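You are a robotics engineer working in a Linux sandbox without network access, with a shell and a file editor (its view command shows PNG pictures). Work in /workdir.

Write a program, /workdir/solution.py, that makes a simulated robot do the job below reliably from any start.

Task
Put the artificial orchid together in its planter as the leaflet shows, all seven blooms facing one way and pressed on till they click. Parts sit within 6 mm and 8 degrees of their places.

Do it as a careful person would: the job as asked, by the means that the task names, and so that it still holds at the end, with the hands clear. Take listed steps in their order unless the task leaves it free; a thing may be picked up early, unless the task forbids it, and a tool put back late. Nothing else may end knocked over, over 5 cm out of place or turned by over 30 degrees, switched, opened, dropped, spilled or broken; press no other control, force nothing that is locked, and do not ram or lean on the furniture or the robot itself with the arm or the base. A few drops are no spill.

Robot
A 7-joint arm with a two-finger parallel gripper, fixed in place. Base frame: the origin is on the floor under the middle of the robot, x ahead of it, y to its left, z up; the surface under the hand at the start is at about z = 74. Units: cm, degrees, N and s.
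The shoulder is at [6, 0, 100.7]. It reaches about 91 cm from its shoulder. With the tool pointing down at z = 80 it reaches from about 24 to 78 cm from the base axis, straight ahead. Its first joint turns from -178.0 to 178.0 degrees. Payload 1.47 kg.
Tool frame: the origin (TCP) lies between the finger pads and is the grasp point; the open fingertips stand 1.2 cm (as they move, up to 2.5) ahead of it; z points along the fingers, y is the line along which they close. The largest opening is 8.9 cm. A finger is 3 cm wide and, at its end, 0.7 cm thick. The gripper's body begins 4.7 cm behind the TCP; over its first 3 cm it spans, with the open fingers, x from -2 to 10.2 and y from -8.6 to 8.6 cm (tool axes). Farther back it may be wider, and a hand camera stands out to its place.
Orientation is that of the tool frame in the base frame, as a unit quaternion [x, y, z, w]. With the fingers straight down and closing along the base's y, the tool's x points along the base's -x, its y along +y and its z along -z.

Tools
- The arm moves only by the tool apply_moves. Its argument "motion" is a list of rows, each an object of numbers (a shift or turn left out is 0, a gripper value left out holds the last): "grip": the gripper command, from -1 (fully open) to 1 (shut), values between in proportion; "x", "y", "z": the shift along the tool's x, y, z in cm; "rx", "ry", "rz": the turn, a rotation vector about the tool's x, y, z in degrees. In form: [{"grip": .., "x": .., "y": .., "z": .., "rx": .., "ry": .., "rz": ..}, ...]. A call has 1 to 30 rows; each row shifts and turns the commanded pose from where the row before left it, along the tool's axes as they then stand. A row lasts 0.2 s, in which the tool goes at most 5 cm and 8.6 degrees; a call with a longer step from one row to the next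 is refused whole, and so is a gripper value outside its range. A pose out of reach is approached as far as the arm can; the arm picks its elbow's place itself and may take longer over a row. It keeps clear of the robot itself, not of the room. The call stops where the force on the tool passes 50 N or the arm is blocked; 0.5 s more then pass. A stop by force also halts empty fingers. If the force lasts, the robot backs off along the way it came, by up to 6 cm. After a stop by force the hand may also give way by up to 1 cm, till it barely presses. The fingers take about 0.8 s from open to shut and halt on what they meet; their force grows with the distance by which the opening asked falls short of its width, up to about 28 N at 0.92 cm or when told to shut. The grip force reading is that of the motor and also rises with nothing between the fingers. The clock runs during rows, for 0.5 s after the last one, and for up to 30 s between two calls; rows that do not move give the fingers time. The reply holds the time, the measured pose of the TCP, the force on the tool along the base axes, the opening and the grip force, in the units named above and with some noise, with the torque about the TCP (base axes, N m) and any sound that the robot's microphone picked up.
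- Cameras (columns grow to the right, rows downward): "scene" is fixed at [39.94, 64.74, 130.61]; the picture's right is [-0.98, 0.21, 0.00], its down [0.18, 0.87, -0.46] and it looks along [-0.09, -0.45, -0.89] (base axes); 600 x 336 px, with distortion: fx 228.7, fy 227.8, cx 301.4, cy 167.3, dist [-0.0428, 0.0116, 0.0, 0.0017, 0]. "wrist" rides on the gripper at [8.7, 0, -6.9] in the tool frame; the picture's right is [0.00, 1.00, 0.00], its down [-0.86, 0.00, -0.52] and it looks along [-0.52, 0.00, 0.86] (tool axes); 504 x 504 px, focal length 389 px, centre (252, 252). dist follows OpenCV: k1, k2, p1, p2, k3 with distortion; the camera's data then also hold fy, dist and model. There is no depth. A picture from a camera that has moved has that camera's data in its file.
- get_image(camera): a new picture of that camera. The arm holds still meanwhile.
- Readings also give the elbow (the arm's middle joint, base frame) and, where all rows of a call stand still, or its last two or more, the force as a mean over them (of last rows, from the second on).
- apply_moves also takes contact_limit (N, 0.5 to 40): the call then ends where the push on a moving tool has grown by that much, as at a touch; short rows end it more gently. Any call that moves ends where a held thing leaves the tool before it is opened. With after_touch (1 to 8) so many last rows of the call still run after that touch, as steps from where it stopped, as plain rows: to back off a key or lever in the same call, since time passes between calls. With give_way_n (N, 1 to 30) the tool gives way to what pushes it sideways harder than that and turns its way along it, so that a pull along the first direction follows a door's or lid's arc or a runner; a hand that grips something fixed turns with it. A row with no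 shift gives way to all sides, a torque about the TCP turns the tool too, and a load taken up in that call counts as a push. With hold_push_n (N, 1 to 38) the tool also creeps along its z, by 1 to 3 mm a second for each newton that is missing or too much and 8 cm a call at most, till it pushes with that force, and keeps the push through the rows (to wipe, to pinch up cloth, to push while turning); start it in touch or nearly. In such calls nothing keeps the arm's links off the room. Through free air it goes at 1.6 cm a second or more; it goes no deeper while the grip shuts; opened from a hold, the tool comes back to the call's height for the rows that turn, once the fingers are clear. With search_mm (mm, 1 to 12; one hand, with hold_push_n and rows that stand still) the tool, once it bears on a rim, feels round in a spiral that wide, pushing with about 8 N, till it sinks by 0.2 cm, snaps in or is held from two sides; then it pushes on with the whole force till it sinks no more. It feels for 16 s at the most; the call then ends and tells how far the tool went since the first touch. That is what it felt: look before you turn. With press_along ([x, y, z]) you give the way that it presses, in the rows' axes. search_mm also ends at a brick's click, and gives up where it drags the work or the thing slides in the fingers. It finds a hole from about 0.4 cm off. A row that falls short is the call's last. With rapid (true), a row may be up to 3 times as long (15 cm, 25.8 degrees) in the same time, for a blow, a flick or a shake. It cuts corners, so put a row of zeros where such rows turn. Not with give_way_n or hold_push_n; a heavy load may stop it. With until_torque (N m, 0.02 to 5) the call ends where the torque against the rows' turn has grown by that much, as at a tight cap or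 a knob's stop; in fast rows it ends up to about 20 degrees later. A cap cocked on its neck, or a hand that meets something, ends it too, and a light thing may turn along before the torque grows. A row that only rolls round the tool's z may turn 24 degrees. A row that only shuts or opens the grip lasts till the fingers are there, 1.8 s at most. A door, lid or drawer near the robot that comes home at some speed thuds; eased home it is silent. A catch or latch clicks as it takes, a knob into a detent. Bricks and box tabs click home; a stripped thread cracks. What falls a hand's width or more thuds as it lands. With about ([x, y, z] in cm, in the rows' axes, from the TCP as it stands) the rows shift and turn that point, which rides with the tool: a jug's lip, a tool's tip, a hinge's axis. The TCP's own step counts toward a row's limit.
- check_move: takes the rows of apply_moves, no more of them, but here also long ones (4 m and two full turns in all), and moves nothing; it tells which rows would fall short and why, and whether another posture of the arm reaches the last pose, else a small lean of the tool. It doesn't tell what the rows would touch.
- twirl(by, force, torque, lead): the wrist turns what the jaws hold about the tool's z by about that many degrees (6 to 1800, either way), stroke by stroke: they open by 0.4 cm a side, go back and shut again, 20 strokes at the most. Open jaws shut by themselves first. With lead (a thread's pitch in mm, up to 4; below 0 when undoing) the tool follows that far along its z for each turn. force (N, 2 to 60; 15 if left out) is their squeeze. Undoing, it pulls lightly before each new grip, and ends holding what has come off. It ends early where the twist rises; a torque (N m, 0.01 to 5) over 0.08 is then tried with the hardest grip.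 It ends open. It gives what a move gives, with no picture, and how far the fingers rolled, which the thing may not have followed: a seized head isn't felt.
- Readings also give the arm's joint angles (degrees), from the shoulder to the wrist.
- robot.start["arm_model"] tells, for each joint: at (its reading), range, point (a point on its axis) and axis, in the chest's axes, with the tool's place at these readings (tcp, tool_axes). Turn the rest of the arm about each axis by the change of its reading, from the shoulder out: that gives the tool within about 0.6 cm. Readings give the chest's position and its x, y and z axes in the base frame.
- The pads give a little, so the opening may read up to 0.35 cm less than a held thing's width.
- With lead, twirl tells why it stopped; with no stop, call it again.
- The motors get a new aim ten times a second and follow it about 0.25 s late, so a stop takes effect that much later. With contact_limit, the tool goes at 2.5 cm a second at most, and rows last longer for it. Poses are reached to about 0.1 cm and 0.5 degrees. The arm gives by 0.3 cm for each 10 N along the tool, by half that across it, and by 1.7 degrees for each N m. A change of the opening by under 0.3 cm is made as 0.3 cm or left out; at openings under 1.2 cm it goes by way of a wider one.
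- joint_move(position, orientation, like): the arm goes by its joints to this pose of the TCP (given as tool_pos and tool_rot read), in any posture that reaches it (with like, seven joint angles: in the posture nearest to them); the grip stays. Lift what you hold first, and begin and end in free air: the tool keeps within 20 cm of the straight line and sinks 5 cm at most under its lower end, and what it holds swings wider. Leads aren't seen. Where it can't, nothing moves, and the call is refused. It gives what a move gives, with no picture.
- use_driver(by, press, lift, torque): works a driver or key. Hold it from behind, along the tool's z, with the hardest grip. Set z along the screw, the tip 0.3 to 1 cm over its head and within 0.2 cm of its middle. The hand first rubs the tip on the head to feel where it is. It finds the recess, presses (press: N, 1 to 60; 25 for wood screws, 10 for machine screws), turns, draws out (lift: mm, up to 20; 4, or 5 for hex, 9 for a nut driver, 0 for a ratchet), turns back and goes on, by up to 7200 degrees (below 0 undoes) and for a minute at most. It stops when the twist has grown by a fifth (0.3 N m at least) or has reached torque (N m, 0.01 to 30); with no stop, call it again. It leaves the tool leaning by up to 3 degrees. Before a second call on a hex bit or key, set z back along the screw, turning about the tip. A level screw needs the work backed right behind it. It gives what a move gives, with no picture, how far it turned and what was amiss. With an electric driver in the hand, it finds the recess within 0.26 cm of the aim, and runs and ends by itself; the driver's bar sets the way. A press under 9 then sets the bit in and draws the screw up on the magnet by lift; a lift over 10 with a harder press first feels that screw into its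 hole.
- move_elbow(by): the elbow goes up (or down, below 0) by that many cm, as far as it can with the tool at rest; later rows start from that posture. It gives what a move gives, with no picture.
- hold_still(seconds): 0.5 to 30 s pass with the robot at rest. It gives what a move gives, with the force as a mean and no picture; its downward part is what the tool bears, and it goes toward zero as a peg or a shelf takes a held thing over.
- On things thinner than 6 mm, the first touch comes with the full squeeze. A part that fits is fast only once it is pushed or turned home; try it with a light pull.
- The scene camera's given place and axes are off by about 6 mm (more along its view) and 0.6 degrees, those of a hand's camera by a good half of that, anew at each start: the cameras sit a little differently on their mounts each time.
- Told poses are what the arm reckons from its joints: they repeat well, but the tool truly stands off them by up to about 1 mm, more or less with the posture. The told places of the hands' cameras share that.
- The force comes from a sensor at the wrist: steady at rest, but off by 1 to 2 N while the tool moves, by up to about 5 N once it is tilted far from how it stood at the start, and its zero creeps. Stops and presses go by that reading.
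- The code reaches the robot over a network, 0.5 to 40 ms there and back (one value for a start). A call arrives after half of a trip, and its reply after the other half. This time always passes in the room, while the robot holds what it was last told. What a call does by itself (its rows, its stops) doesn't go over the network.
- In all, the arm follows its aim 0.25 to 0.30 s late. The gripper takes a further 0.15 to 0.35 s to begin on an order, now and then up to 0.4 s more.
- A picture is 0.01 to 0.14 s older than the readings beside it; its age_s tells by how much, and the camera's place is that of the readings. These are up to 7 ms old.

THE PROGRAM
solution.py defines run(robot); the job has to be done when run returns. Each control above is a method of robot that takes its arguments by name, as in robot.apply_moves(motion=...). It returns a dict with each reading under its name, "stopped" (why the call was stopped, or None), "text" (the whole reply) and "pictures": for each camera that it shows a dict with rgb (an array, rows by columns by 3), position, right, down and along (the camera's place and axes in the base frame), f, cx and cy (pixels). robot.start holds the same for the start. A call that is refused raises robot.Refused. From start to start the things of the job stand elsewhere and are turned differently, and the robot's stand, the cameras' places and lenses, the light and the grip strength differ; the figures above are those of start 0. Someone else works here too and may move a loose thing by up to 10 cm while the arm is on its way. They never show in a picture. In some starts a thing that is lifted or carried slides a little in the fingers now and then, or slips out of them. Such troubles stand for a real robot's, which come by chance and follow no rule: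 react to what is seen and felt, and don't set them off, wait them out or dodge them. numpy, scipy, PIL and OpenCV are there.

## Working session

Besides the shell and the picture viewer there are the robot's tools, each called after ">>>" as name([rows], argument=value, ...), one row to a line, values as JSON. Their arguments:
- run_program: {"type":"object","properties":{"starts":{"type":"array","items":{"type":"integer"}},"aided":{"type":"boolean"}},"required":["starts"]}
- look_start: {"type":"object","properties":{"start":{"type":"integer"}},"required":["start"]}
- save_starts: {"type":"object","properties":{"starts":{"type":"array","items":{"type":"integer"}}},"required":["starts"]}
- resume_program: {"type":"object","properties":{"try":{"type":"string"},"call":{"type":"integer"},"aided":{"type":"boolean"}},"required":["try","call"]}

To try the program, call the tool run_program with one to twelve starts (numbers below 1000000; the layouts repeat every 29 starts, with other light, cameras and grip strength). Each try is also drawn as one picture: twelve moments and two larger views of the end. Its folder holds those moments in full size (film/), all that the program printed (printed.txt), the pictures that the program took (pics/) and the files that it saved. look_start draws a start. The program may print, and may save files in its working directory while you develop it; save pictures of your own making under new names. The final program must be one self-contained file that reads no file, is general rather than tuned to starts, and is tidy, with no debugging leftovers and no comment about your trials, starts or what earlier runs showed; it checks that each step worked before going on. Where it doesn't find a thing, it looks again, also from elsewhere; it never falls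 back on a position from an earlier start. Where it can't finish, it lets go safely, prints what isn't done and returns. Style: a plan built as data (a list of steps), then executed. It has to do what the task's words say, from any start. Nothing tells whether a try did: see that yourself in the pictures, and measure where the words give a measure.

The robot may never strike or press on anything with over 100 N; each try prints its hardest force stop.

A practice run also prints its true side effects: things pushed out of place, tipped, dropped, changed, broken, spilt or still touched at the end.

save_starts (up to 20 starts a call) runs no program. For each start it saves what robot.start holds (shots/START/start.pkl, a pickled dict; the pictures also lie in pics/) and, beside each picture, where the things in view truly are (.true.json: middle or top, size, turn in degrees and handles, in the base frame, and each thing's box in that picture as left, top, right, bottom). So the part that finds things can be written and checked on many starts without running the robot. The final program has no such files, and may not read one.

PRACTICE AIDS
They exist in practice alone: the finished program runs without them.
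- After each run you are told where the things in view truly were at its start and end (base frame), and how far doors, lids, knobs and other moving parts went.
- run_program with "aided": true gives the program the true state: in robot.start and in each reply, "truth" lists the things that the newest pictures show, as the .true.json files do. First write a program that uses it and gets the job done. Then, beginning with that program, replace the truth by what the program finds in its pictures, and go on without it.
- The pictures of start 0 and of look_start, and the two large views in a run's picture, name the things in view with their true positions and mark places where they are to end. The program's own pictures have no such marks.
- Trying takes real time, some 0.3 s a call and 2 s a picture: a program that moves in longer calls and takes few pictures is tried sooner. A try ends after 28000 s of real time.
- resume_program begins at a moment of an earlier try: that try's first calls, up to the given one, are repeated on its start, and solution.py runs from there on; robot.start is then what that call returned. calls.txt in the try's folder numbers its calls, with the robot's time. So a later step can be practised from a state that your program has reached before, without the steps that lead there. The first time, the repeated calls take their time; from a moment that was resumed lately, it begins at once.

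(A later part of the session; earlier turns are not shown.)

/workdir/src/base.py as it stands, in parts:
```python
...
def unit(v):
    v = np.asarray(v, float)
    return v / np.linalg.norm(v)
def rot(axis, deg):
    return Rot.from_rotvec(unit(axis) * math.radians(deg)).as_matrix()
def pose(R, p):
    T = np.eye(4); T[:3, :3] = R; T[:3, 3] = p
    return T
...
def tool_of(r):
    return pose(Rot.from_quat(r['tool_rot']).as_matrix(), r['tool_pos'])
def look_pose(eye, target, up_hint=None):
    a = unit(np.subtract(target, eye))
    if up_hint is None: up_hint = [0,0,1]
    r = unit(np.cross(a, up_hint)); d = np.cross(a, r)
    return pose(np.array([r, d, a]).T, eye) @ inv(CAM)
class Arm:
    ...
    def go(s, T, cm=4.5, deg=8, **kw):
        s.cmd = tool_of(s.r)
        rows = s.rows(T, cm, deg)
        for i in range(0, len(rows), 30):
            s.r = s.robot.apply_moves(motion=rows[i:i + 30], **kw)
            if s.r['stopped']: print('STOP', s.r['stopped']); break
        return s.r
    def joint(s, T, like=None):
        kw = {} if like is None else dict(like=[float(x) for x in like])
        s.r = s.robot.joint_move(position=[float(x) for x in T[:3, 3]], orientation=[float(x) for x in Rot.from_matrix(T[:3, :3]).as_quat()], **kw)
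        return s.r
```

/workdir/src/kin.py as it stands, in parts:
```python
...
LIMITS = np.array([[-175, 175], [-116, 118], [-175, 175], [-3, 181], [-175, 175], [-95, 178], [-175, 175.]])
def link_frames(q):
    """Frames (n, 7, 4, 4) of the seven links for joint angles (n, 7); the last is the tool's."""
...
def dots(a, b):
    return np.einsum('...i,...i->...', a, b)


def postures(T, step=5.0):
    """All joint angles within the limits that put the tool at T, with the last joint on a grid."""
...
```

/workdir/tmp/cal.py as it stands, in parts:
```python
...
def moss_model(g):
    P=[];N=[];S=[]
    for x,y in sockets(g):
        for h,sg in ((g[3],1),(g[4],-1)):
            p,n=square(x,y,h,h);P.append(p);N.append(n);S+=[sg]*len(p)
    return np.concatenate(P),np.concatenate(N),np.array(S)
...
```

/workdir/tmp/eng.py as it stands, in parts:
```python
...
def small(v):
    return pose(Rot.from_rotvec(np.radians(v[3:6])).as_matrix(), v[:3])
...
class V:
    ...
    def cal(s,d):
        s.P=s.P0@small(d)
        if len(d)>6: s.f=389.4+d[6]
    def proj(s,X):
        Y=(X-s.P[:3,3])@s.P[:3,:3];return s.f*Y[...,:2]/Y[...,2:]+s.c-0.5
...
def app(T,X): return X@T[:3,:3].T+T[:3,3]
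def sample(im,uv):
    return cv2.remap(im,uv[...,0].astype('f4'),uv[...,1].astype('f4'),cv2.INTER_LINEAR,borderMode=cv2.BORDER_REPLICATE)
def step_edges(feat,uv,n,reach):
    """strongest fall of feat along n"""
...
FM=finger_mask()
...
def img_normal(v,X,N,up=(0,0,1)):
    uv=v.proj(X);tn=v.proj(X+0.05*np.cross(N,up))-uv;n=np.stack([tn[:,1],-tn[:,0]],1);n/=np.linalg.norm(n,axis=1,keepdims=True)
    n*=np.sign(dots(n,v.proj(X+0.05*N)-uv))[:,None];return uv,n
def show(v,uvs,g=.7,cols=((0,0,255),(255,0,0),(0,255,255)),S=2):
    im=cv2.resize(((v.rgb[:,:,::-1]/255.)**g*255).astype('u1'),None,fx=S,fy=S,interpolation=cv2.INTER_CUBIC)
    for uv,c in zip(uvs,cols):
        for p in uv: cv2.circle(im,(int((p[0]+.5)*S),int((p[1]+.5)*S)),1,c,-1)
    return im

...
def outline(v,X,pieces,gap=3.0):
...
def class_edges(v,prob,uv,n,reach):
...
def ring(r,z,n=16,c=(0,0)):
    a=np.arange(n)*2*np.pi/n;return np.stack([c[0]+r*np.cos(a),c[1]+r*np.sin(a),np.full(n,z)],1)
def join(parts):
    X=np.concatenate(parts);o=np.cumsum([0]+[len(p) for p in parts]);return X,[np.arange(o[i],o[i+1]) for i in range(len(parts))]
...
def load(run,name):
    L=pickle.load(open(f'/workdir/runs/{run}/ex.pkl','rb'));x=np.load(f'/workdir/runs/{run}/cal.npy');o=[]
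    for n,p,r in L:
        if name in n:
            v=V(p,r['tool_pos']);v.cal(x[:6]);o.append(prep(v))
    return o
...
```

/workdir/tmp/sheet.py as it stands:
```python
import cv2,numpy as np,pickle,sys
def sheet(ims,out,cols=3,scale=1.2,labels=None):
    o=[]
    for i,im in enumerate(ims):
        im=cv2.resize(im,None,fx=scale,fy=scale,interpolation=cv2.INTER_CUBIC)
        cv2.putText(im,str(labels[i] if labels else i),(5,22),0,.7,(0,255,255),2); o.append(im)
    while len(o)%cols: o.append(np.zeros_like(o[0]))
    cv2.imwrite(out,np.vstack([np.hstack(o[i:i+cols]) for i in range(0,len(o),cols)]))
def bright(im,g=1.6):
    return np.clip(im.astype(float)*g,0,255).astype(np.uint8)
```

View /workdir/tmp/a.png

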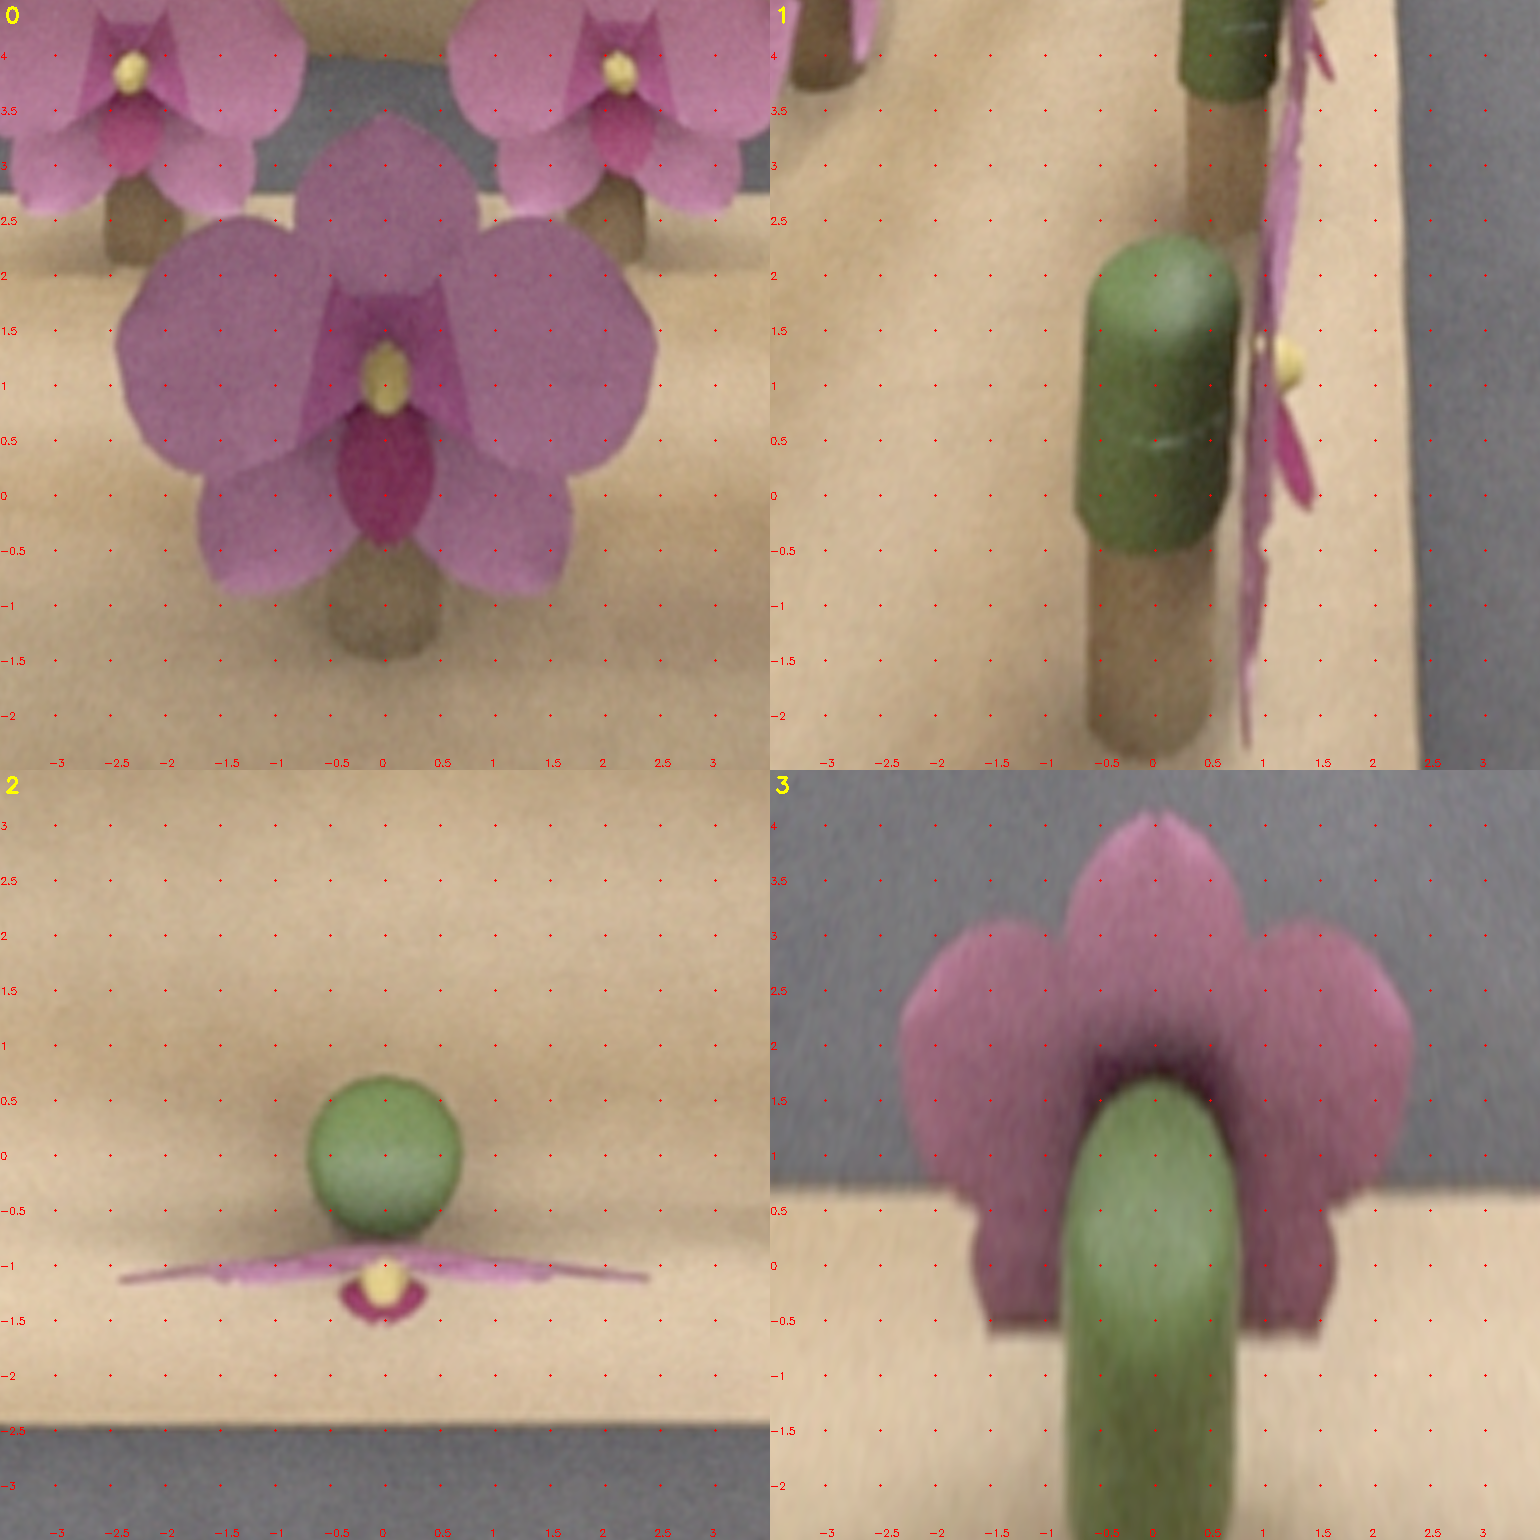

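```bash
cd /workdir; cat > tmp/bloom.py <<'E'
exec(open('/workdir/tmp/eng.py').read())
vs=load('008_start6','bloom')
for v in vs: v.pp=np.clip((v.pink-.01)/.04,0,1)
def cap(s):
    r,h,r2,h2,r3,h3=s[:6]
    return join([np.concatenate([ring(r,0,24),ring(r,h,24),ring(r2,h2,24),ring(r3,h3,24)])])
U=np.array([0,.2,.4,.6,.78,.92,1])
def petals(s):
    x0,k,zc=s[:3];parts=[]
    for j,(ang,L,*hw) in enumerate(s[3:].reshape(3,8)):
        for sd in ((1,) if j==0 else (1,-1)):
            a=math.radians(ang*10);d=np.array([sd*math.sin(a),math.cos(a)]);e=np.array([d[1],-d[0]])
            p=np.array([d*u*L+e*w*g for u,w in zip(U,[.2]+hw) for g in (1,-1)])
            x=x0+k*(p**2).sum(1)
            parts.append(np.c_[x,p[:,0],p[:,1]+zc])
    return join(parts)
T0=pose(rot([0,0,1],180)@rot([0,1,0],4),[32.35,-14.9,76.95])
sc=np.array([.69,1.4,.55,1.85,.2,2.1]);sp=np.array([.8,.04,1.1, 0,2.45,.5,.75,.85,.7,.4,.1, 8.2,2.45,.7,1.1,1.15,.9,.5,.1, 14.2,2.45,.5,.7,.75,.65,.4,.1])
Ts=[T0,T0@np.eye(4)];Ts[1]=pose(T0[:3,:3],T0[:3,3]+[0.05,-6.8,0])
Ts.append(pose(T0[:3,:3],T0[:3,3]+[6.8,3.4,0]))
s=np.r_[sc,sp];s0=s.copy()
def build(s):
    X1,p1=cap(s[:6]);X2,p2=petals(s[6:]);return np.r_[X1,X2],p1,[p+len(X1) for p in p2]
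ns=len(s)
for reach in (8,6,4,3,2,2,2):
    X,p1,p2=build(s);obs=[]
    for gi,T in enumerate(Ts):
        for v in vs:
            W=app(T,X)
            for pcs,prob in ((p1,v.pg),(p2,v.pp)):
                if pcs is p1 and (v.P[:3,3]-T[:3,3])@T[:3,0]>0.25*np.linalg.norm(v.P[:3,3]-T[:3,3]): continue
                I,J,t,p,n=outline(v,W,pcs,2)
                if not len(I): continue
                off,w=class_edges(v,prob,p,n,reach);ok=(w>.25)&(sample(FM,p[None])[0]==0)
                obs.append((gi,v,I[ok],J[ok],t[ok,None],(p+n*off[:,None])[ok],n[ok]))
    def res(y,split=False):
        X=build(y[:ns])[0];W=[app(T@small(y[ns+6*i:ns+6*i+6]),X) for i,T in enumerate(Ts)]
        r=[dots(v.proj(W[gi][I]*(1-t)+W[gi][J]*t)-b,n) for gi,v,I,J,t,b,n in obs]
        if split: return r
        return np.concatenate(r+[(y[:ns]-s0)*(20 if reach>6 else 1),[y[9]*100],y[ns:]*.05])
    y=least_squares(res,np.r_[s,np.zeros(6*len(Ts))],loss='cauchy',f_scale=max(.5,reach/4),max_nfev=15,x_scale=np.r_[np.full(ns,.1),np.tile([.1,.1,.1,1,1,1],len(Ts))]).x
    r=np.concatenate(res(y,True));s=y[:ns];Ts=[T@small(y[ns+6*i:ns+6*i+6]) for i,T in enumerate(Ts)]
    print(reach,len(r),np.median(np.abs(r)),np.percentile(np.abs(r),90))
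print(np.round(s,3).tolist())
for T in Ts: print(np.round(T[:3],3))
X,p1,p2=build(s);print(X.min(0),X.max(0))
ims=[]
for v in vs[:6]:
    c=(v.proj(Ts[0][:3,3]+[0,0,1])*4).astype(int)
    im=show(v,[np.concatenate([outline(v,app(T,X),p,2)[3] for T in Ts]) for p in (p1,p2)],S=4)
    ims.append(im[max(c[1]-330,0):max(c[1]-330,0)+660,c[0]-330:c[0]+330])
sheet(ims,'tmp/a.png',3,.9)
pickle.dump((s,Ts),open('tmp/bloom.pkl','wb'))
E
python tmp/bloom.py
```

```text
8 2870 0.6980825714336444 2.6793844091925823
6 3086 0.5732622009081846 2.398475027636009
4 2931 0.5624382738317247 2.0883633999638533
3 2925 0.4780270919783783 1.607824503419129
2 2741 0.39452209343727723 1.2562737060462976
2 2545 0.3941087351294371 1.251332900328003
2 2606 0.41140969244534986 1.2362078702798454
[0.695, 1.83, 0.706, 1.774, 0.526, 1.963, 0.809, 0.056, 1.253, -0.001, 2.33, 0.307, 0.584, 0.858, 0.756, 0.478, 0.144, 8.137, 2.432, 0.655, 1.144, 1.291, 1.094, 0.676, 0.113, 14.229, 2.39, 1.622, 0.463, 0.652, -1.037, 1.106, 0.114]
[[-9.9800e-01  3.0000e-03 -6.1000e-02  3.2336e+01]
 [-3.0000e-03 -1.0000e+00 -5.0000e-03 -1.4887e+01]
 [-6.1000e-02 -5.0000e-03  9.9800e-01  7.7062e+01]]
[[-9.9800e-01  4.0000e-03 -6.2000e-02  3.2346e+01]
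 [-3.0000e-03 -1.0000e+00 -7.0000e-03 -2.1682e+01]
 [-6.2000e-02 -7.0000e-03  9.9800e-01  7.7059e+01]]
[[-9.9800e-01  3.0000e-03 -6.4000e-02  3.9140e+01]
 [-2.0000e-03 -1.0000e+00 -8.0000e-03 -1.1470e+01]
 [-6.4000e-02 -8.0000e-03  9.9800e-01  7.7066e+01]]
[-0.70641936 -2.42169093 -1.16387278] [1.14731251 2.42169093 3.58247947]
```

View /workdir/tmp/a.png

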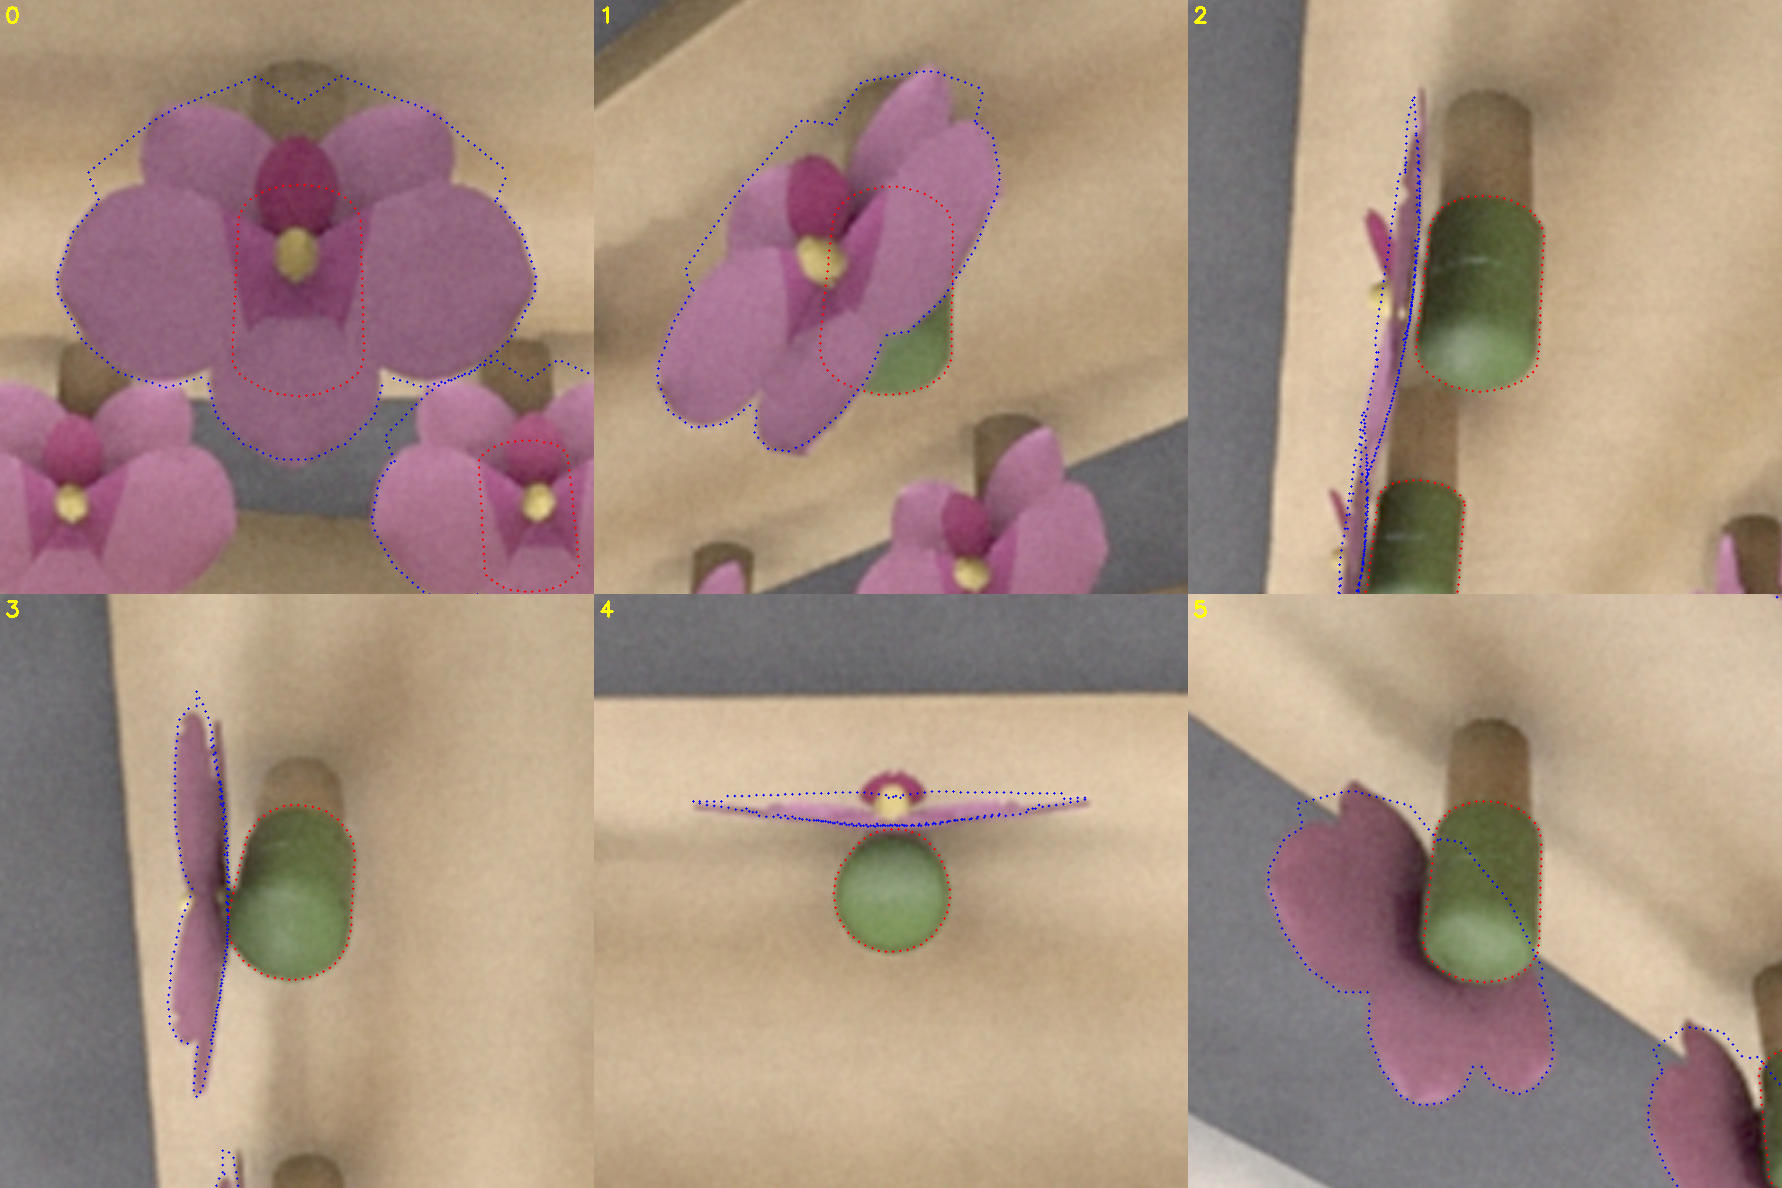

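```bash
cd /workdir; python - <<'E'
s=open('tmp/bloom.py').read()
a=s.index('U=np.array');b=s.index('T0=pose')
s=s[:a]+'''U=np.array([0,.15,.3,.45,.6,.75,.85,.93,1])
def petals(s):
    zc=s[0];parts=[]
    for j,(ang,L,W,pk,ex,x0,k) in enumerate(s[1:].reshape(3,7)):
        hw=W*np.sin(np.pi*(U*.985+.005)**pk)**ex
        for sd in ((1,) if j==0 else (1,-1)):
            a=math.radians(ang*10)*(j>0);d=np.array([sd*math.sin(a),math.cos(a)]);e=np.array([d[1],-d[0]])
            p=np.array([d*u*L+e*w*g for u,w in zip(U,hw) for g in (1,-1)])
            x=x0+k*(p@d)
            parts.append(np.r_[np.c_[x-.025,p[:,0],p[:,1]+zc],np.c_[x+.025,p[:,0],p[:,1]+zc]])
    return join(parts)
'''+s[b:]
a=s.index('sc=np.array');b=s.index('Ts=[T0')
s=s[:a]+'sc=np.array([.69,1.6,.6,1.85,.3,2.05]);sp=np.array([1.2, 0,2.4,.85,1.3,.7,.8,.08, 8.2,2.45,1.2,1.3,.7,.85,.1, 14.2,2.45,.75,1.3,.7,.8,.08])\n'+s[b:]
s=s.replace('[y[9]*100],','').replace('(20 if reach>6 else 1)','(20 if reach>6 else 3)')
open('tmp/bloom.py','w').write(s)
E
python tmp/bloom.py
```

```text
8 2867 0.5330641039246615 2.4402915480569507
6 2960 0.4764668402333613 2.2847874016071
4 2851 0.41879563637661643 1.4860467143464853
3 2774 0.3763748386757062 1.068205359944261
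2 2702 0.35252646819299716 0.9916439668891257
2 2720 0.3449755966431687 0.9766283089774409
2 2734 0.34741614384541564 0.9869812624018918
[0.708, 1.751, 0.663, 1.851, 0.444, 1.995, 1.2, 0.0, 2.417, 0.838, 1.442, 0.755, 0.786, 0.109, 7.953, 2.426, 1.248, 1.351, 0.661, 0.841, 0.12, 14.324, 2.477, 0.725, 1.57, 0.742, 0.823, 0.094]
[[-9.9700e-01  2.0000e-03 -7.2000e-02  3.2346e+01]
 [-1.0000e-03 -1.0000e+00 -3.0000e-03 -1.4895e+01]
 [-7.2000e-02 -2.0000e-03  9.9700e-01  7.7078e+01]]
[[-9.9700e-01  5.0000e-03 -7.1000e-02  3.2352e+01]
 [-5.0000e-03 -1.0000e+00 -1.0000e-03 -2.1700e+01]
 [-7.1000e-02 -1.0000e-03  9.9800e-01  7.7068e+01]]
[[-9.9800e-01  4.0000e-03 -6.6000e-02  3.9135e+01]
 [-4.0000e-03 -1.0000e+00 -4.0000e-03 -1.1477e+01]
 [-6.6000e-02 -4.0000e-03  9.9800e-01  7.7082e+01]]
[-0.70838797 -2.413917   -0.85391146] [1.15721135 2.413917   3.61679931]
```

View /workdir/tmp/a.png

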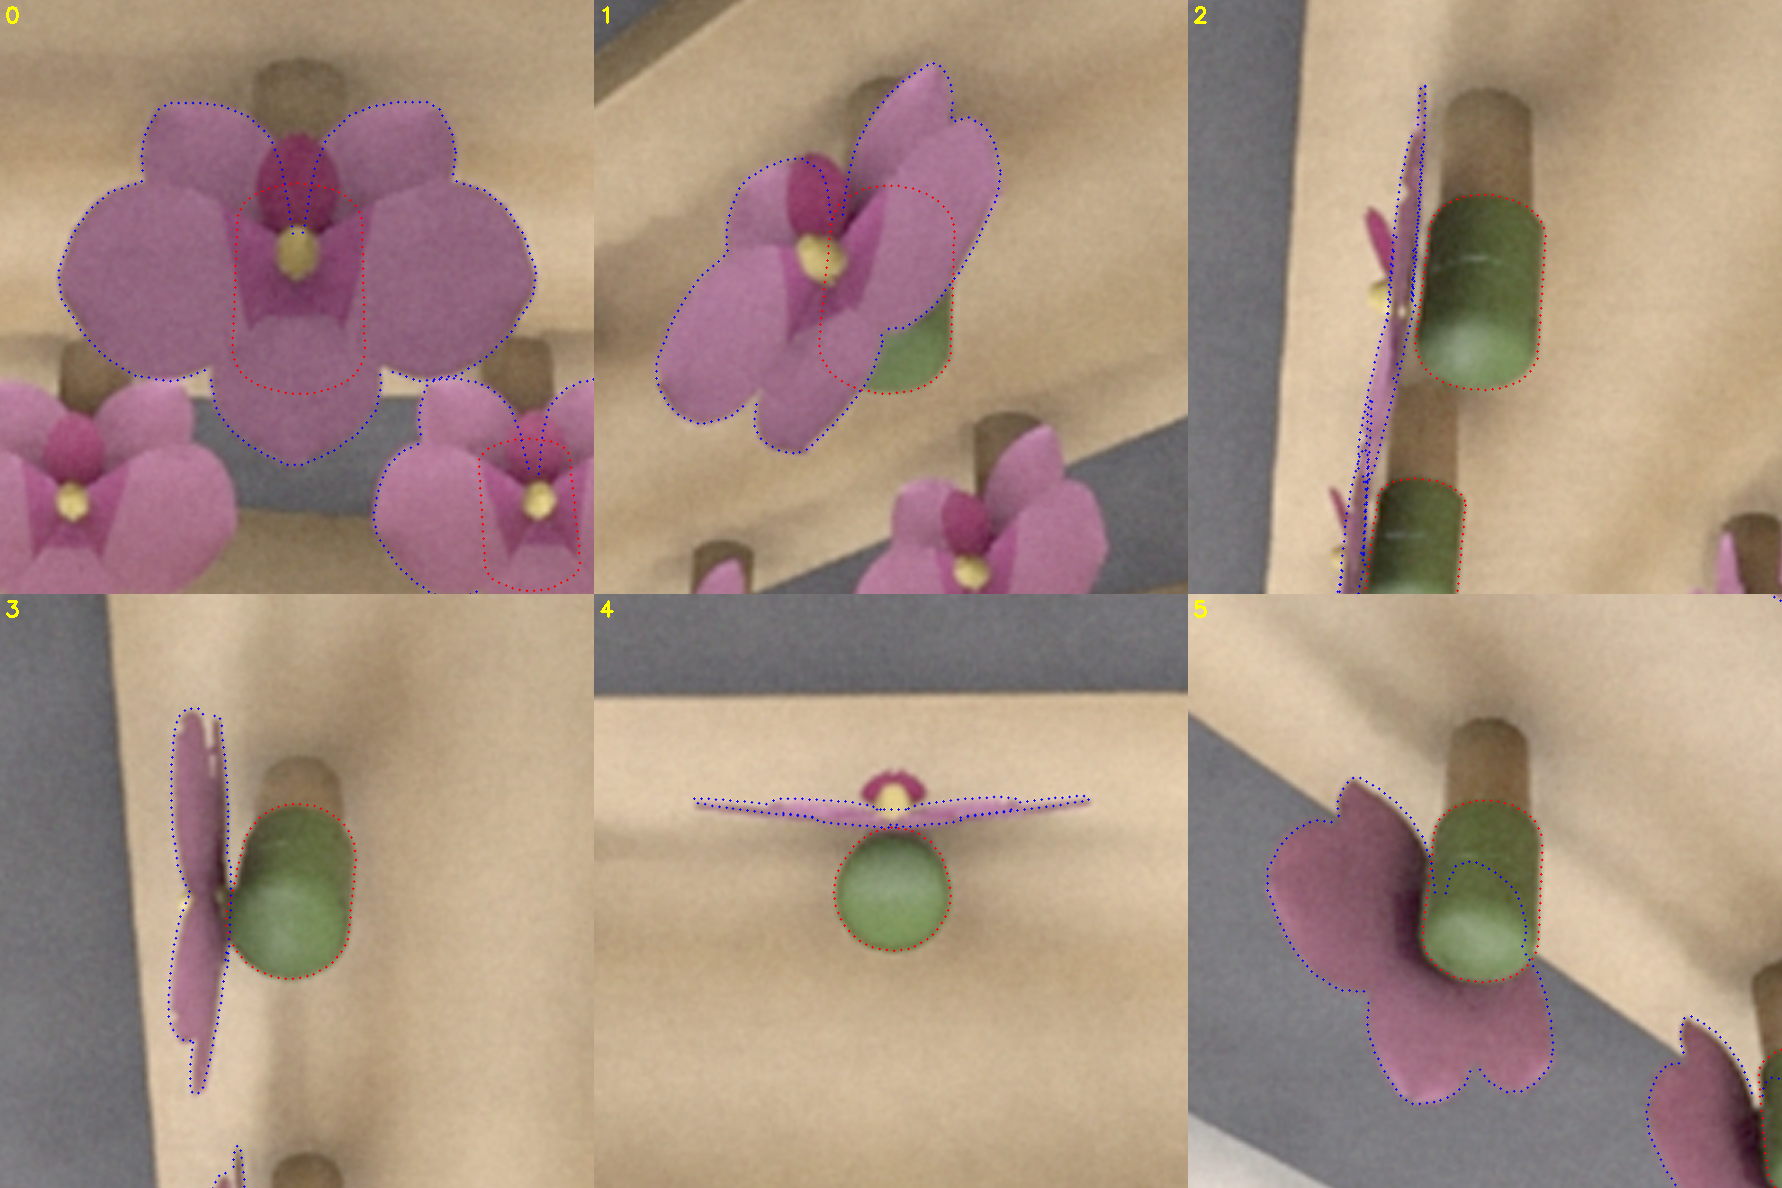

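```bash
cd /workdir; python -c "
import numpy as np;print(np.round(np.load('runs/008_start6/cal.npy'),3))"
cat > src/dev.py <<'E'
import pickle, time
LOG=[]
def best_q(T, near):
    q = postures(T, 2.0)
    if not len(q): return None
    F = link_frames(q)
    margin = np.minimum(q - LIMITS[:, 0], LIMITS[:, 1] - q).min(1)
    cost = -F[:, 3, 2, 3] + 0.05 * np.abs(q - near).sum(1) + np.maximum(0, 20 - margin)
    return q[np.argmin(cost)]
def tip(w): return 5.91+math.sqrt(5.5**2-(w/2-.9)**2)-8.9
def up(T,h):
    U=T.copy();U[2,3]+=h;return U
def back(T,h): return T@pose(np.eye(3),[0,0,-h])
def frame(z,y,p):
    z=unit(z);y=unit(np.array(y)-np.dot(y,z)*z);return pose(np.array([np.cross(y,z),y,z]).T,p)
class Dev(Arm):
    def say(s,tag,full=False):
        r=s.r;print(f"{tag}: t={r['time_s']} p={r['tool_pos']} F={r['force']} M={r['wrist_torque']} w={r['gripper_width']} gf={r['grasp_force']} stop={r['stopped']}")
        ex=[l for l in r['text'].split('\n') if not l.startswith(('time_s','tool_','force','wrist_t','gripper_w','grasp_f','joint ang','elbow','chest'))]
        if ex: print('   ',ex)
    def T(s): return tool_of(s.r)
    def jm(s,T,hi=None):
        near=np.array(s.r['joint angles']);q=best_q(T,near)
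        if hi:
            U=s.T();U[2,3]=max(U[2,3],hi);s.go(U)
            U=T.copy();U[2,3]=max(U[2,3],hi);s.joint(U,best_q(U,q))
        s.joint(T,q)
    def still(s,t=.5): s.r=s.robot.hold_still(seconds=t);return s.r
    def hand(s,w,n=1):
        s.grip=1. if w<=0 else float(1-w/4.4)
        s.r=s.robot.apply_moves(motion=[dict(grip=s.grip)]*n)
    def shot(s,name):
        s.still();p=s.robot.get_image(camera='wrist')
        LOG.append((name,p['pictures']['wrist'],{k:v for k,v in s.r.items() if k not in ('pictures','truth')}))
        pickle.dump(LOG,open('ex.pkl','wb'))
    def look(s,tgt,dist,az,tilt,name,hi=None,flip=False):
        d = np.array([math.sin(math.radians(tilt))*math.cos(math.radians(az)), math.sin(math.radians(tilt))*math.sin(math.radians(az)), math.cos(math.radians(tilt))])
        T=look_pose(np.array(tgt)+dist*d, tgt, np.array([math.cos(math.radians(az)), math.sin(math.radians(az)), 0])*(-1 if flip else 1))
        s.jm(T,hi);s.shot(name)
    def shift(s,d,n=1,still=0,**kw):
        v=s.T()[:3,:3].T@np.array(d,float)/n
        s.r=s.robot.apply_moves(motion=[dict(x=float(v[0]),y=float(v[1]),z=float(v[2]),grip=s.grip)]*n+[dict(grip=s.grip)]*still,**kw)
E
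cat > src/p1.py <<'E'
def run(robot):
    a=Dev(robot)
    M=pose(rot([0,0,1],-96.56),[32.76,9.17,78]);P=pose(rot([0,0,1],62.41-180),[47.575,7.577,81])
    G=frame([0,0,-1],[0,-1,0],[0,0,-1.2+tip(5.6)])
    a.jm(up(M@G,6),hi=108);a.hand(7.4);a.say('above')
    a.go(M@G,cm=1.5);a.still();a.say('at');a.shot('moss open')
    a.hand(0);a.say('shut');a.still();a.say('shut')
    a.go(up(M@G,10),cm=2);a.still(1);a.say('lifted');a.shot('moss held')
    a.jm(up(P@G,6));a.still();a.say('over')
    a.go(up(P@G,4.6),cm=.7);a.still();a.say('near');a.shot('moss near')
    print(np.round((P@G)[:3,3],2))
    a.shift([0,0,-3.6],12,contact_limit=6);a.say('down');a.still();a.say('down');a.shot('moss in')
    a.shift([0,0,-.3],3);a.still();a.say('press')
    a.hand(7.4);a.still();a.say('open')
    a.shift([0,0,8],4)
    for az in (150,60,-120): a.look([47.6,7.5,82],22,az,25,'planted')
E
cat src/base.py src/kin.py src/dev.py src/p1.py > solution.py
```

```text
[ 2.4100e-01  1.3900e-01 -1.0400e-01 -6.8000e-02 -6.5000e-02  3.1600e-01
  0.0000e+00  3.2764e+01  9.1730e+00  7.8045e+01 -9.6564e+01  6.5960e+00
  2.9980e+00  1.4000e+00  7.1300e-01  3.8600e-01]
```

>>> run_program(starts=[6], aided=true)

```text
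start 6: the program ran to its end; ended at 50 s after 38 calls; force stops 0; side effects: none; picture: runs/010_start6/film.png
truly, at the start (base frame, cm): stone planter middle [47.6, 7.5, 77.5], turned 62.0 degrees; moss block middle [32.8, 9.2, 76.0], turned -97.0 degrees; long leaf middle [67.8, 32.7, 75.3], turned -12.0 degrees; long leaf middle [47.7, 34.2, 78.7], turned 81.0 degrees; short leaf middle [28.3, 43.3, 75.2], turned 104.0 degrees; short leaf middle [31.3, 19.9, 75.2], turned -152.0 degrees; short flower spike middle [50.1, -19.2, 82.7], turned -101.0 degrees; tall flower spike middle [55.7, -19.9, 86.7], turned -101.0 degrees; orchid bloom middle [38.8, -11.5, 78.5], turned -90.0 degrees; orchid bloom middle [38.8, -18.3, 78.5], turned -90.0 degrees; orchid bloom middle [38.9, -25.1, 78.5], turned -90.0 degrees; orchid bloom middle [38.9, -31.9, 78.5], turned -90.0 degrees; orchid bloom middle [32.0, -14.9, 78.5], turned -90.0 degrees; orchid bloom middle [32.1, -21.7, 78.5], turned -90.0 degrees; orchid bloom middle [32.1, -28.5, 78.5], turned -90.0 degrees; bloom peg block middle [35.3, -21.7, 75.9], turned -90.0 degrees
truly, at the end (base frame, cm): stone planter middle [47.6, 7.5, 77.5], turned 62.0 degrees; moss block middle [47.5, 7.5, 80.4], turned -118.0 degrees; long leaf middle [67.8, 32.7, 75.3], turned -12.0 degrees; long leaf middle [47.7, 34.2, 78.7], turned 81.0 degrees; short leaf middle [28.3, 43.3, 75.2], turned 104.0 degrees; short leaf middle [31.3, 19.9, 75.2], turned -152.0 degrees; short flower spike middle [50.1, -19.2, 82.7], turned -101.0 degrees; tall flower spike middle [55.7, -19.9, 86.7], turned -101.0 degrees; orchid bloom middle [38.8, -11.5, 78.5], turned -90.0 degrees; orchid bloom middle [38.8,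 -18.3, 78.5], turned -90.0 degrees; orchid bloom middle [38.9, -25.1, 78.5], turned -90.0 degrees; orchid bloom middle [38.9, -31.9, 78.5], turned -90.0 degrees; orchid bloom middle [32.0, -14.9, 78.5], turned -90.0 degrees; orchid bloom middle [32.1, -21.7, 78.5], turned -90.0 degrees; orchid bloom middle [32.1, -28.5, 78.5], turned -90.0 degrees; leaflet middle [72.5, 1.7, 87.3], turned -93.0 degrees
above: t=5.9 p=[32.71, 9.18, 84.95] F=[-0.1, 0.0, 0.2] M=[0.02, -0.01, 0.01] w=7.48 gf=0.0 stop=None
    ['mean force: [0.03, 0.03, 0.09]', "joints allow a turn about the tool's z of: [80.0, -340.0]"]
at: t=8.3 p=[32.83, 9.17, 79.0] F=[-0.2, -0.1, 0.2] M=[0.02, -0.02, 0.0] w=7.48 gf=0.1 stop=None
    ['mean force: [-0.12, -0.08, 0.03]']
shut: t=11.0 p=[32.82, 9.17, 79.0] F=[0.1, -0.1, 0.3] M=[-0.15, 0.0, -0.06] w=5.6 gf=27.8 stop=None
    ['mean force: [-0.19, -0.07, 0.15]', "joints allow a turn about the tool's z of: [90.0, -340.0]"]
shut: t=12.0 p=[32.82, 9.17, 79.0] F=[-0.3, 0.1, -0.2] M=[0.22, 0.03, 0.08] w=5.6 gf=28.2 stop=None
    ['mean force: [-0.37, -0.08, 0.21]']
lifted: t=15.3 p=[32.71, 9.11, 88.96] F=[-0.1, 0.0, -5.2] M=[0.01, -0.02, 0.0] w=5.6 gf=27.9 stop=None
    ['mean force: [-0.12, -0.06, -5.2]']
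over: t=18.7 p=[47.55, 7.58, 87.98] F=[-0.2, 0.1, -5.2] M=[-0.01, -0.02, 0.01] w=5.6 gf=27.7 stop=None
    ['mean force: [-0.17, 0.02, -5.19]']
near: t=20.9 p=[47.62, 7.6, 86.57] F=[-0.1, 0.0, -5.1] M=[0.0, -0.01, 0.0] w=5.6 gf=27.9 stop=None
    ['mean force: [-0.08, 0.05, -5.07]']
[47.58  7.58 81.97]
down: t=25.0 p=[47.62, 7.58, 83.4] F=[0.0, -0.1, -5.2] M=[0.04, 0.0, 0.01] w=5.6 gf=27.8 stop=stopped in row 12: the force on the tool changed by as much as was asked; the commanded pose now lies on the row's line, as far along as the tool got
    ["joints allow a turn about the tool's z of: [40.0, -300.0]", "stopped in row 12: the force on the tool changed by as much as was asked; the commanded pose now lies on the row's line, as far along as the tool got"]
down: t=26.0 p=[47.65, 7.59, 83.43] F=[0.0, -0.1, -5.2] M=[0.03, 0.0, 0.0] w=5.6 gf=28.0 stop=None
    ['mean force: [-0.08, -0.12, -5.11]']
press: t=29.2 p=[47.6, 7.6, 83.39] F=[1.4, 0.1, 2.7] M=[-0.21, 0.01, -0.07] w=5.6 gf=27.8 stop=None
    ['mean force: [1.19, -0.09, 2.06]']
open: t=32.5 p=[47.52, 7.55, 83.39] F=[-0.3, 0.1, 0.0] M=[0.0, -0.05, 0.0] w=7.48 gf=0.1 stop=None
    ['mean force: [-0.2, 0.0, -0.08]']
```

```bash
cd /workdir; cp runs/008_start6/cal.npy runs/010_start6/; cat runs/010_start6/calls.txt | tail -5; cat > tmp/mossfit.py <<'E'
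__name__='x'
exec(open('/workdir/tmp/cal.py').read())
GEO=[6.6,3,1.4,.712,.386]
def mossfit(vs,T):
    P,N,S=moss_model(GEO)
    for reach in (6,3,2,2):
        obs=[]
        for v in vs:
            uv,n=img_normal(v,app(T,P),N@T[:3,:3].T);n*=S[:,None]
            off,w=step_edges(v.img[...,0],uv,n,reach);ok=(w>8)&(sample(FM,uv[None])[0]==0)
            obs.append((v,np.flatnonzero(ok),(uv+n*off[:,None])[ok],n[ok]))
        res=lambda y:np.concatenate([dots(v.proj(app(T@small(y),P[k]))-b,n) for v,k,b,n in obs])
        y=least_squares(res,np.zeros(6),loss='cauchy',f_scale=.5).x;r=res(y);T=T@small(y)
    print('moss',np.round(T[:3,3],3),np.round(Rot.from_matrix(T[:3,:3]).as_euler('ZYX',degrees=True),2),len(r),np.std(r).round(2));return T
E
cat > tmp/t.py <<'E'
exec(open('/workdir/tmp/mossfit.py').read())
vs=load('010_start6','planted')
T=mossfit(vs,pose(rot([0,0,1],62.4),[47.55,7.55,82.4]))
for v in vs: mossfit([v],T)
sheet([v.rgb[:,:,::-1].copy() for v in load('010_start6','')],'tmp/a.png',4,.9)
E
python tmp/t.py
```

```text
34 44.4 s hold_still
35 44.4 s get_image
36 48.8 s joint_move
37 49.8 s hold_still
38 49.9 s get_image
moss [47.507  7.55  82.435] [ 6.242e+01 -7.000e-02 -6.000e-02] 720 0.21
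moss [47.501  7.552 82.412] [ 6.239e+01 -1.000e-02 -5.000e-02] 240 0.1
moss [47.502  7.54  82.43 ] [ 6.241e+01 -9.000e-02 -5.000e-02] 240 0.12
moss [47.52  7.55 82.45] [ 6.24e+01  3.00e-02 -1.00e-01] 240 0.11
```

View /workdir/tmp/a.png

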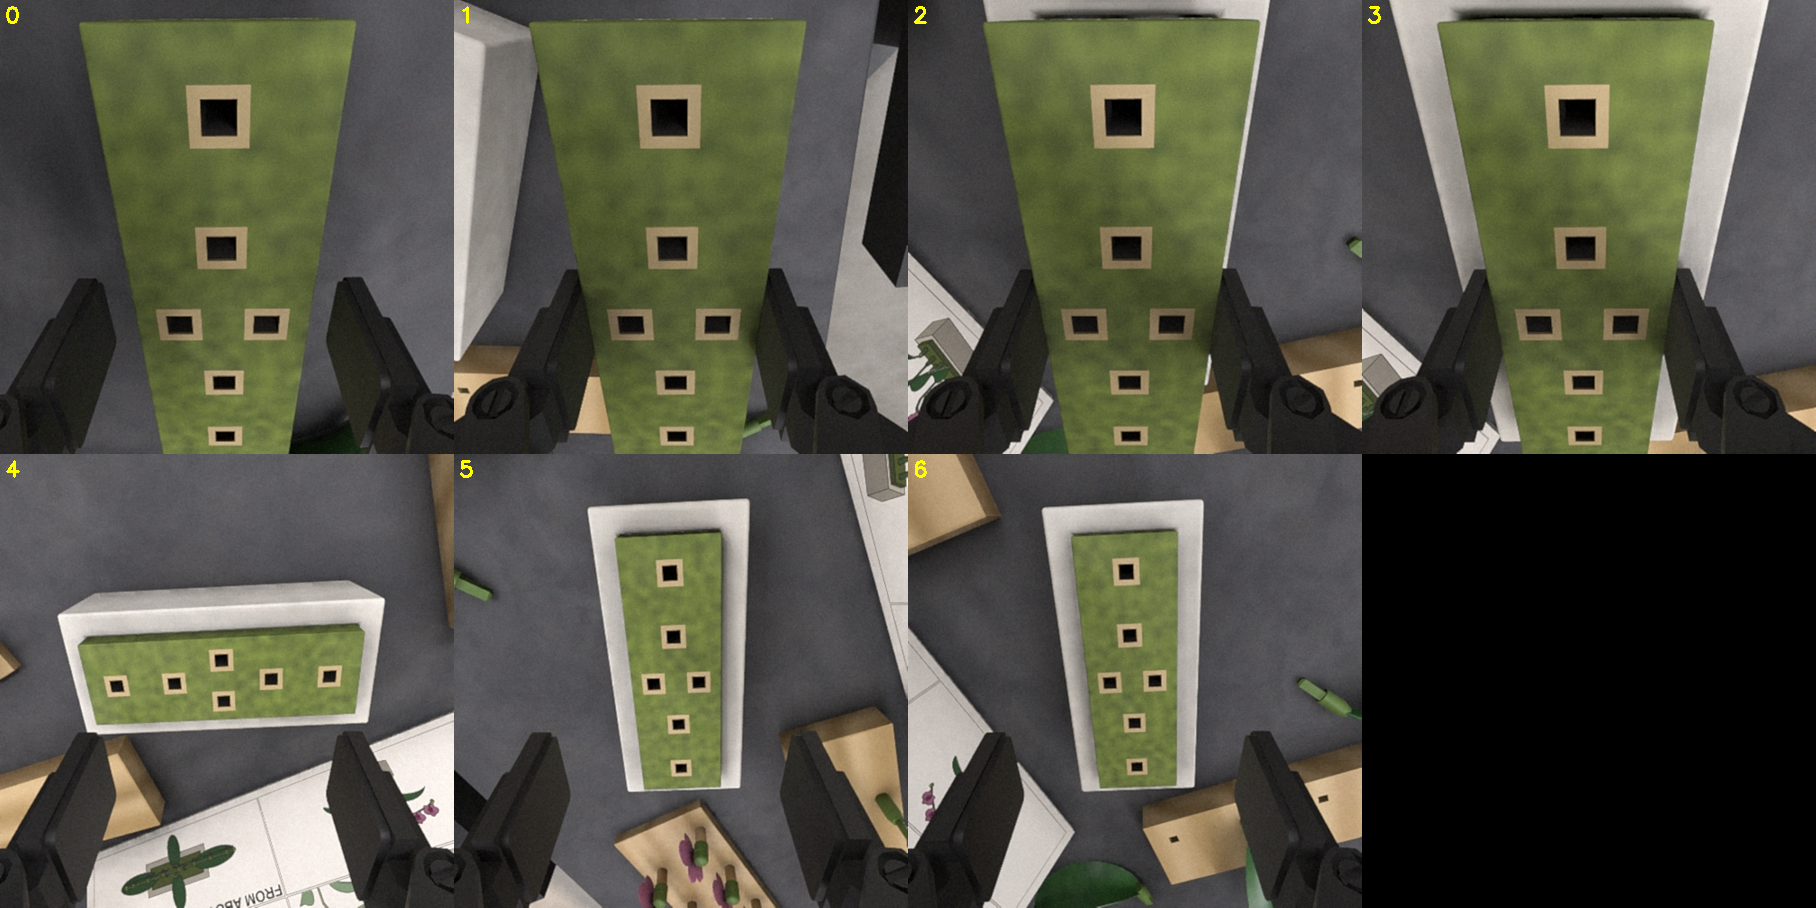

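```bash
cd /workdir; cat >> src/dev.py <<'E'
def ortho(R):
    u,_,vt=np.linalg.svd(R);return u@vt
def sd(a): return math.sin(math.radians(a))
def cd(a): return math.cos(math.radians(a))
MOSS=pose(rot([0,0,1],62.42),[47.507,7.55,82.43])
LEAF=pose(ortho(np.array([[0.158,-0.987,0.009],[0.987,0.158,0.036],[-0.037,0.003,0.999]])),[46.79,28.26,77.04])
def tipgrasp(z,y,p,w): return back(frame(z,y,p),tip(w))
E
cat > src/p2.py <<'E'
def run(robot):
    a=Dev(robot);first=True
    tests=[('back40',[sd(40),0,-cd(40)],[0,-1,0],[.6,0,1.25],4),
           ('back60',[sd(60),0,-cd(60)],[0,-1,0],[.7,0,1.55],4),
           ('back25',[sd(25),0,-cd(25)],[0,-1,0],[-.8,0,.9],4),
           ('side70',[0,-sd(70),-cd(70)],[-1,0,0],[0,-.8,1.65],3),
           ('side55',[0,-sd(55),-cd(55)],[-1,0,0],[0,-.6,1.45],3),
           ('side40',[0,-sd(40),-cd(40)],[-1,0,0],[0,.3,1.2],3)]
    for name,z,y,p,w in tests:
        G=LEAF@tipgrasp(z,y,p,1.34)
        if G[2,0]<0: G=G@pose(rot([0,0,1],180),[0,0,0])
        a.jm(back(G,7),hi=100 if name in('back40','side70') else None);a.hand(w)
        a.go(G,cm=1,contact_limit=5);a.still();a.say(name+' at')
        a.hand(0);a.still();a.say(name+' shut');a.shot(name)
        a.hand(w);a.go(back(G,7),cm=2)
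E
cat src/base.py src/kin.py src/dev.py src/p2.py > solution.py
```

```text
(no output)
```

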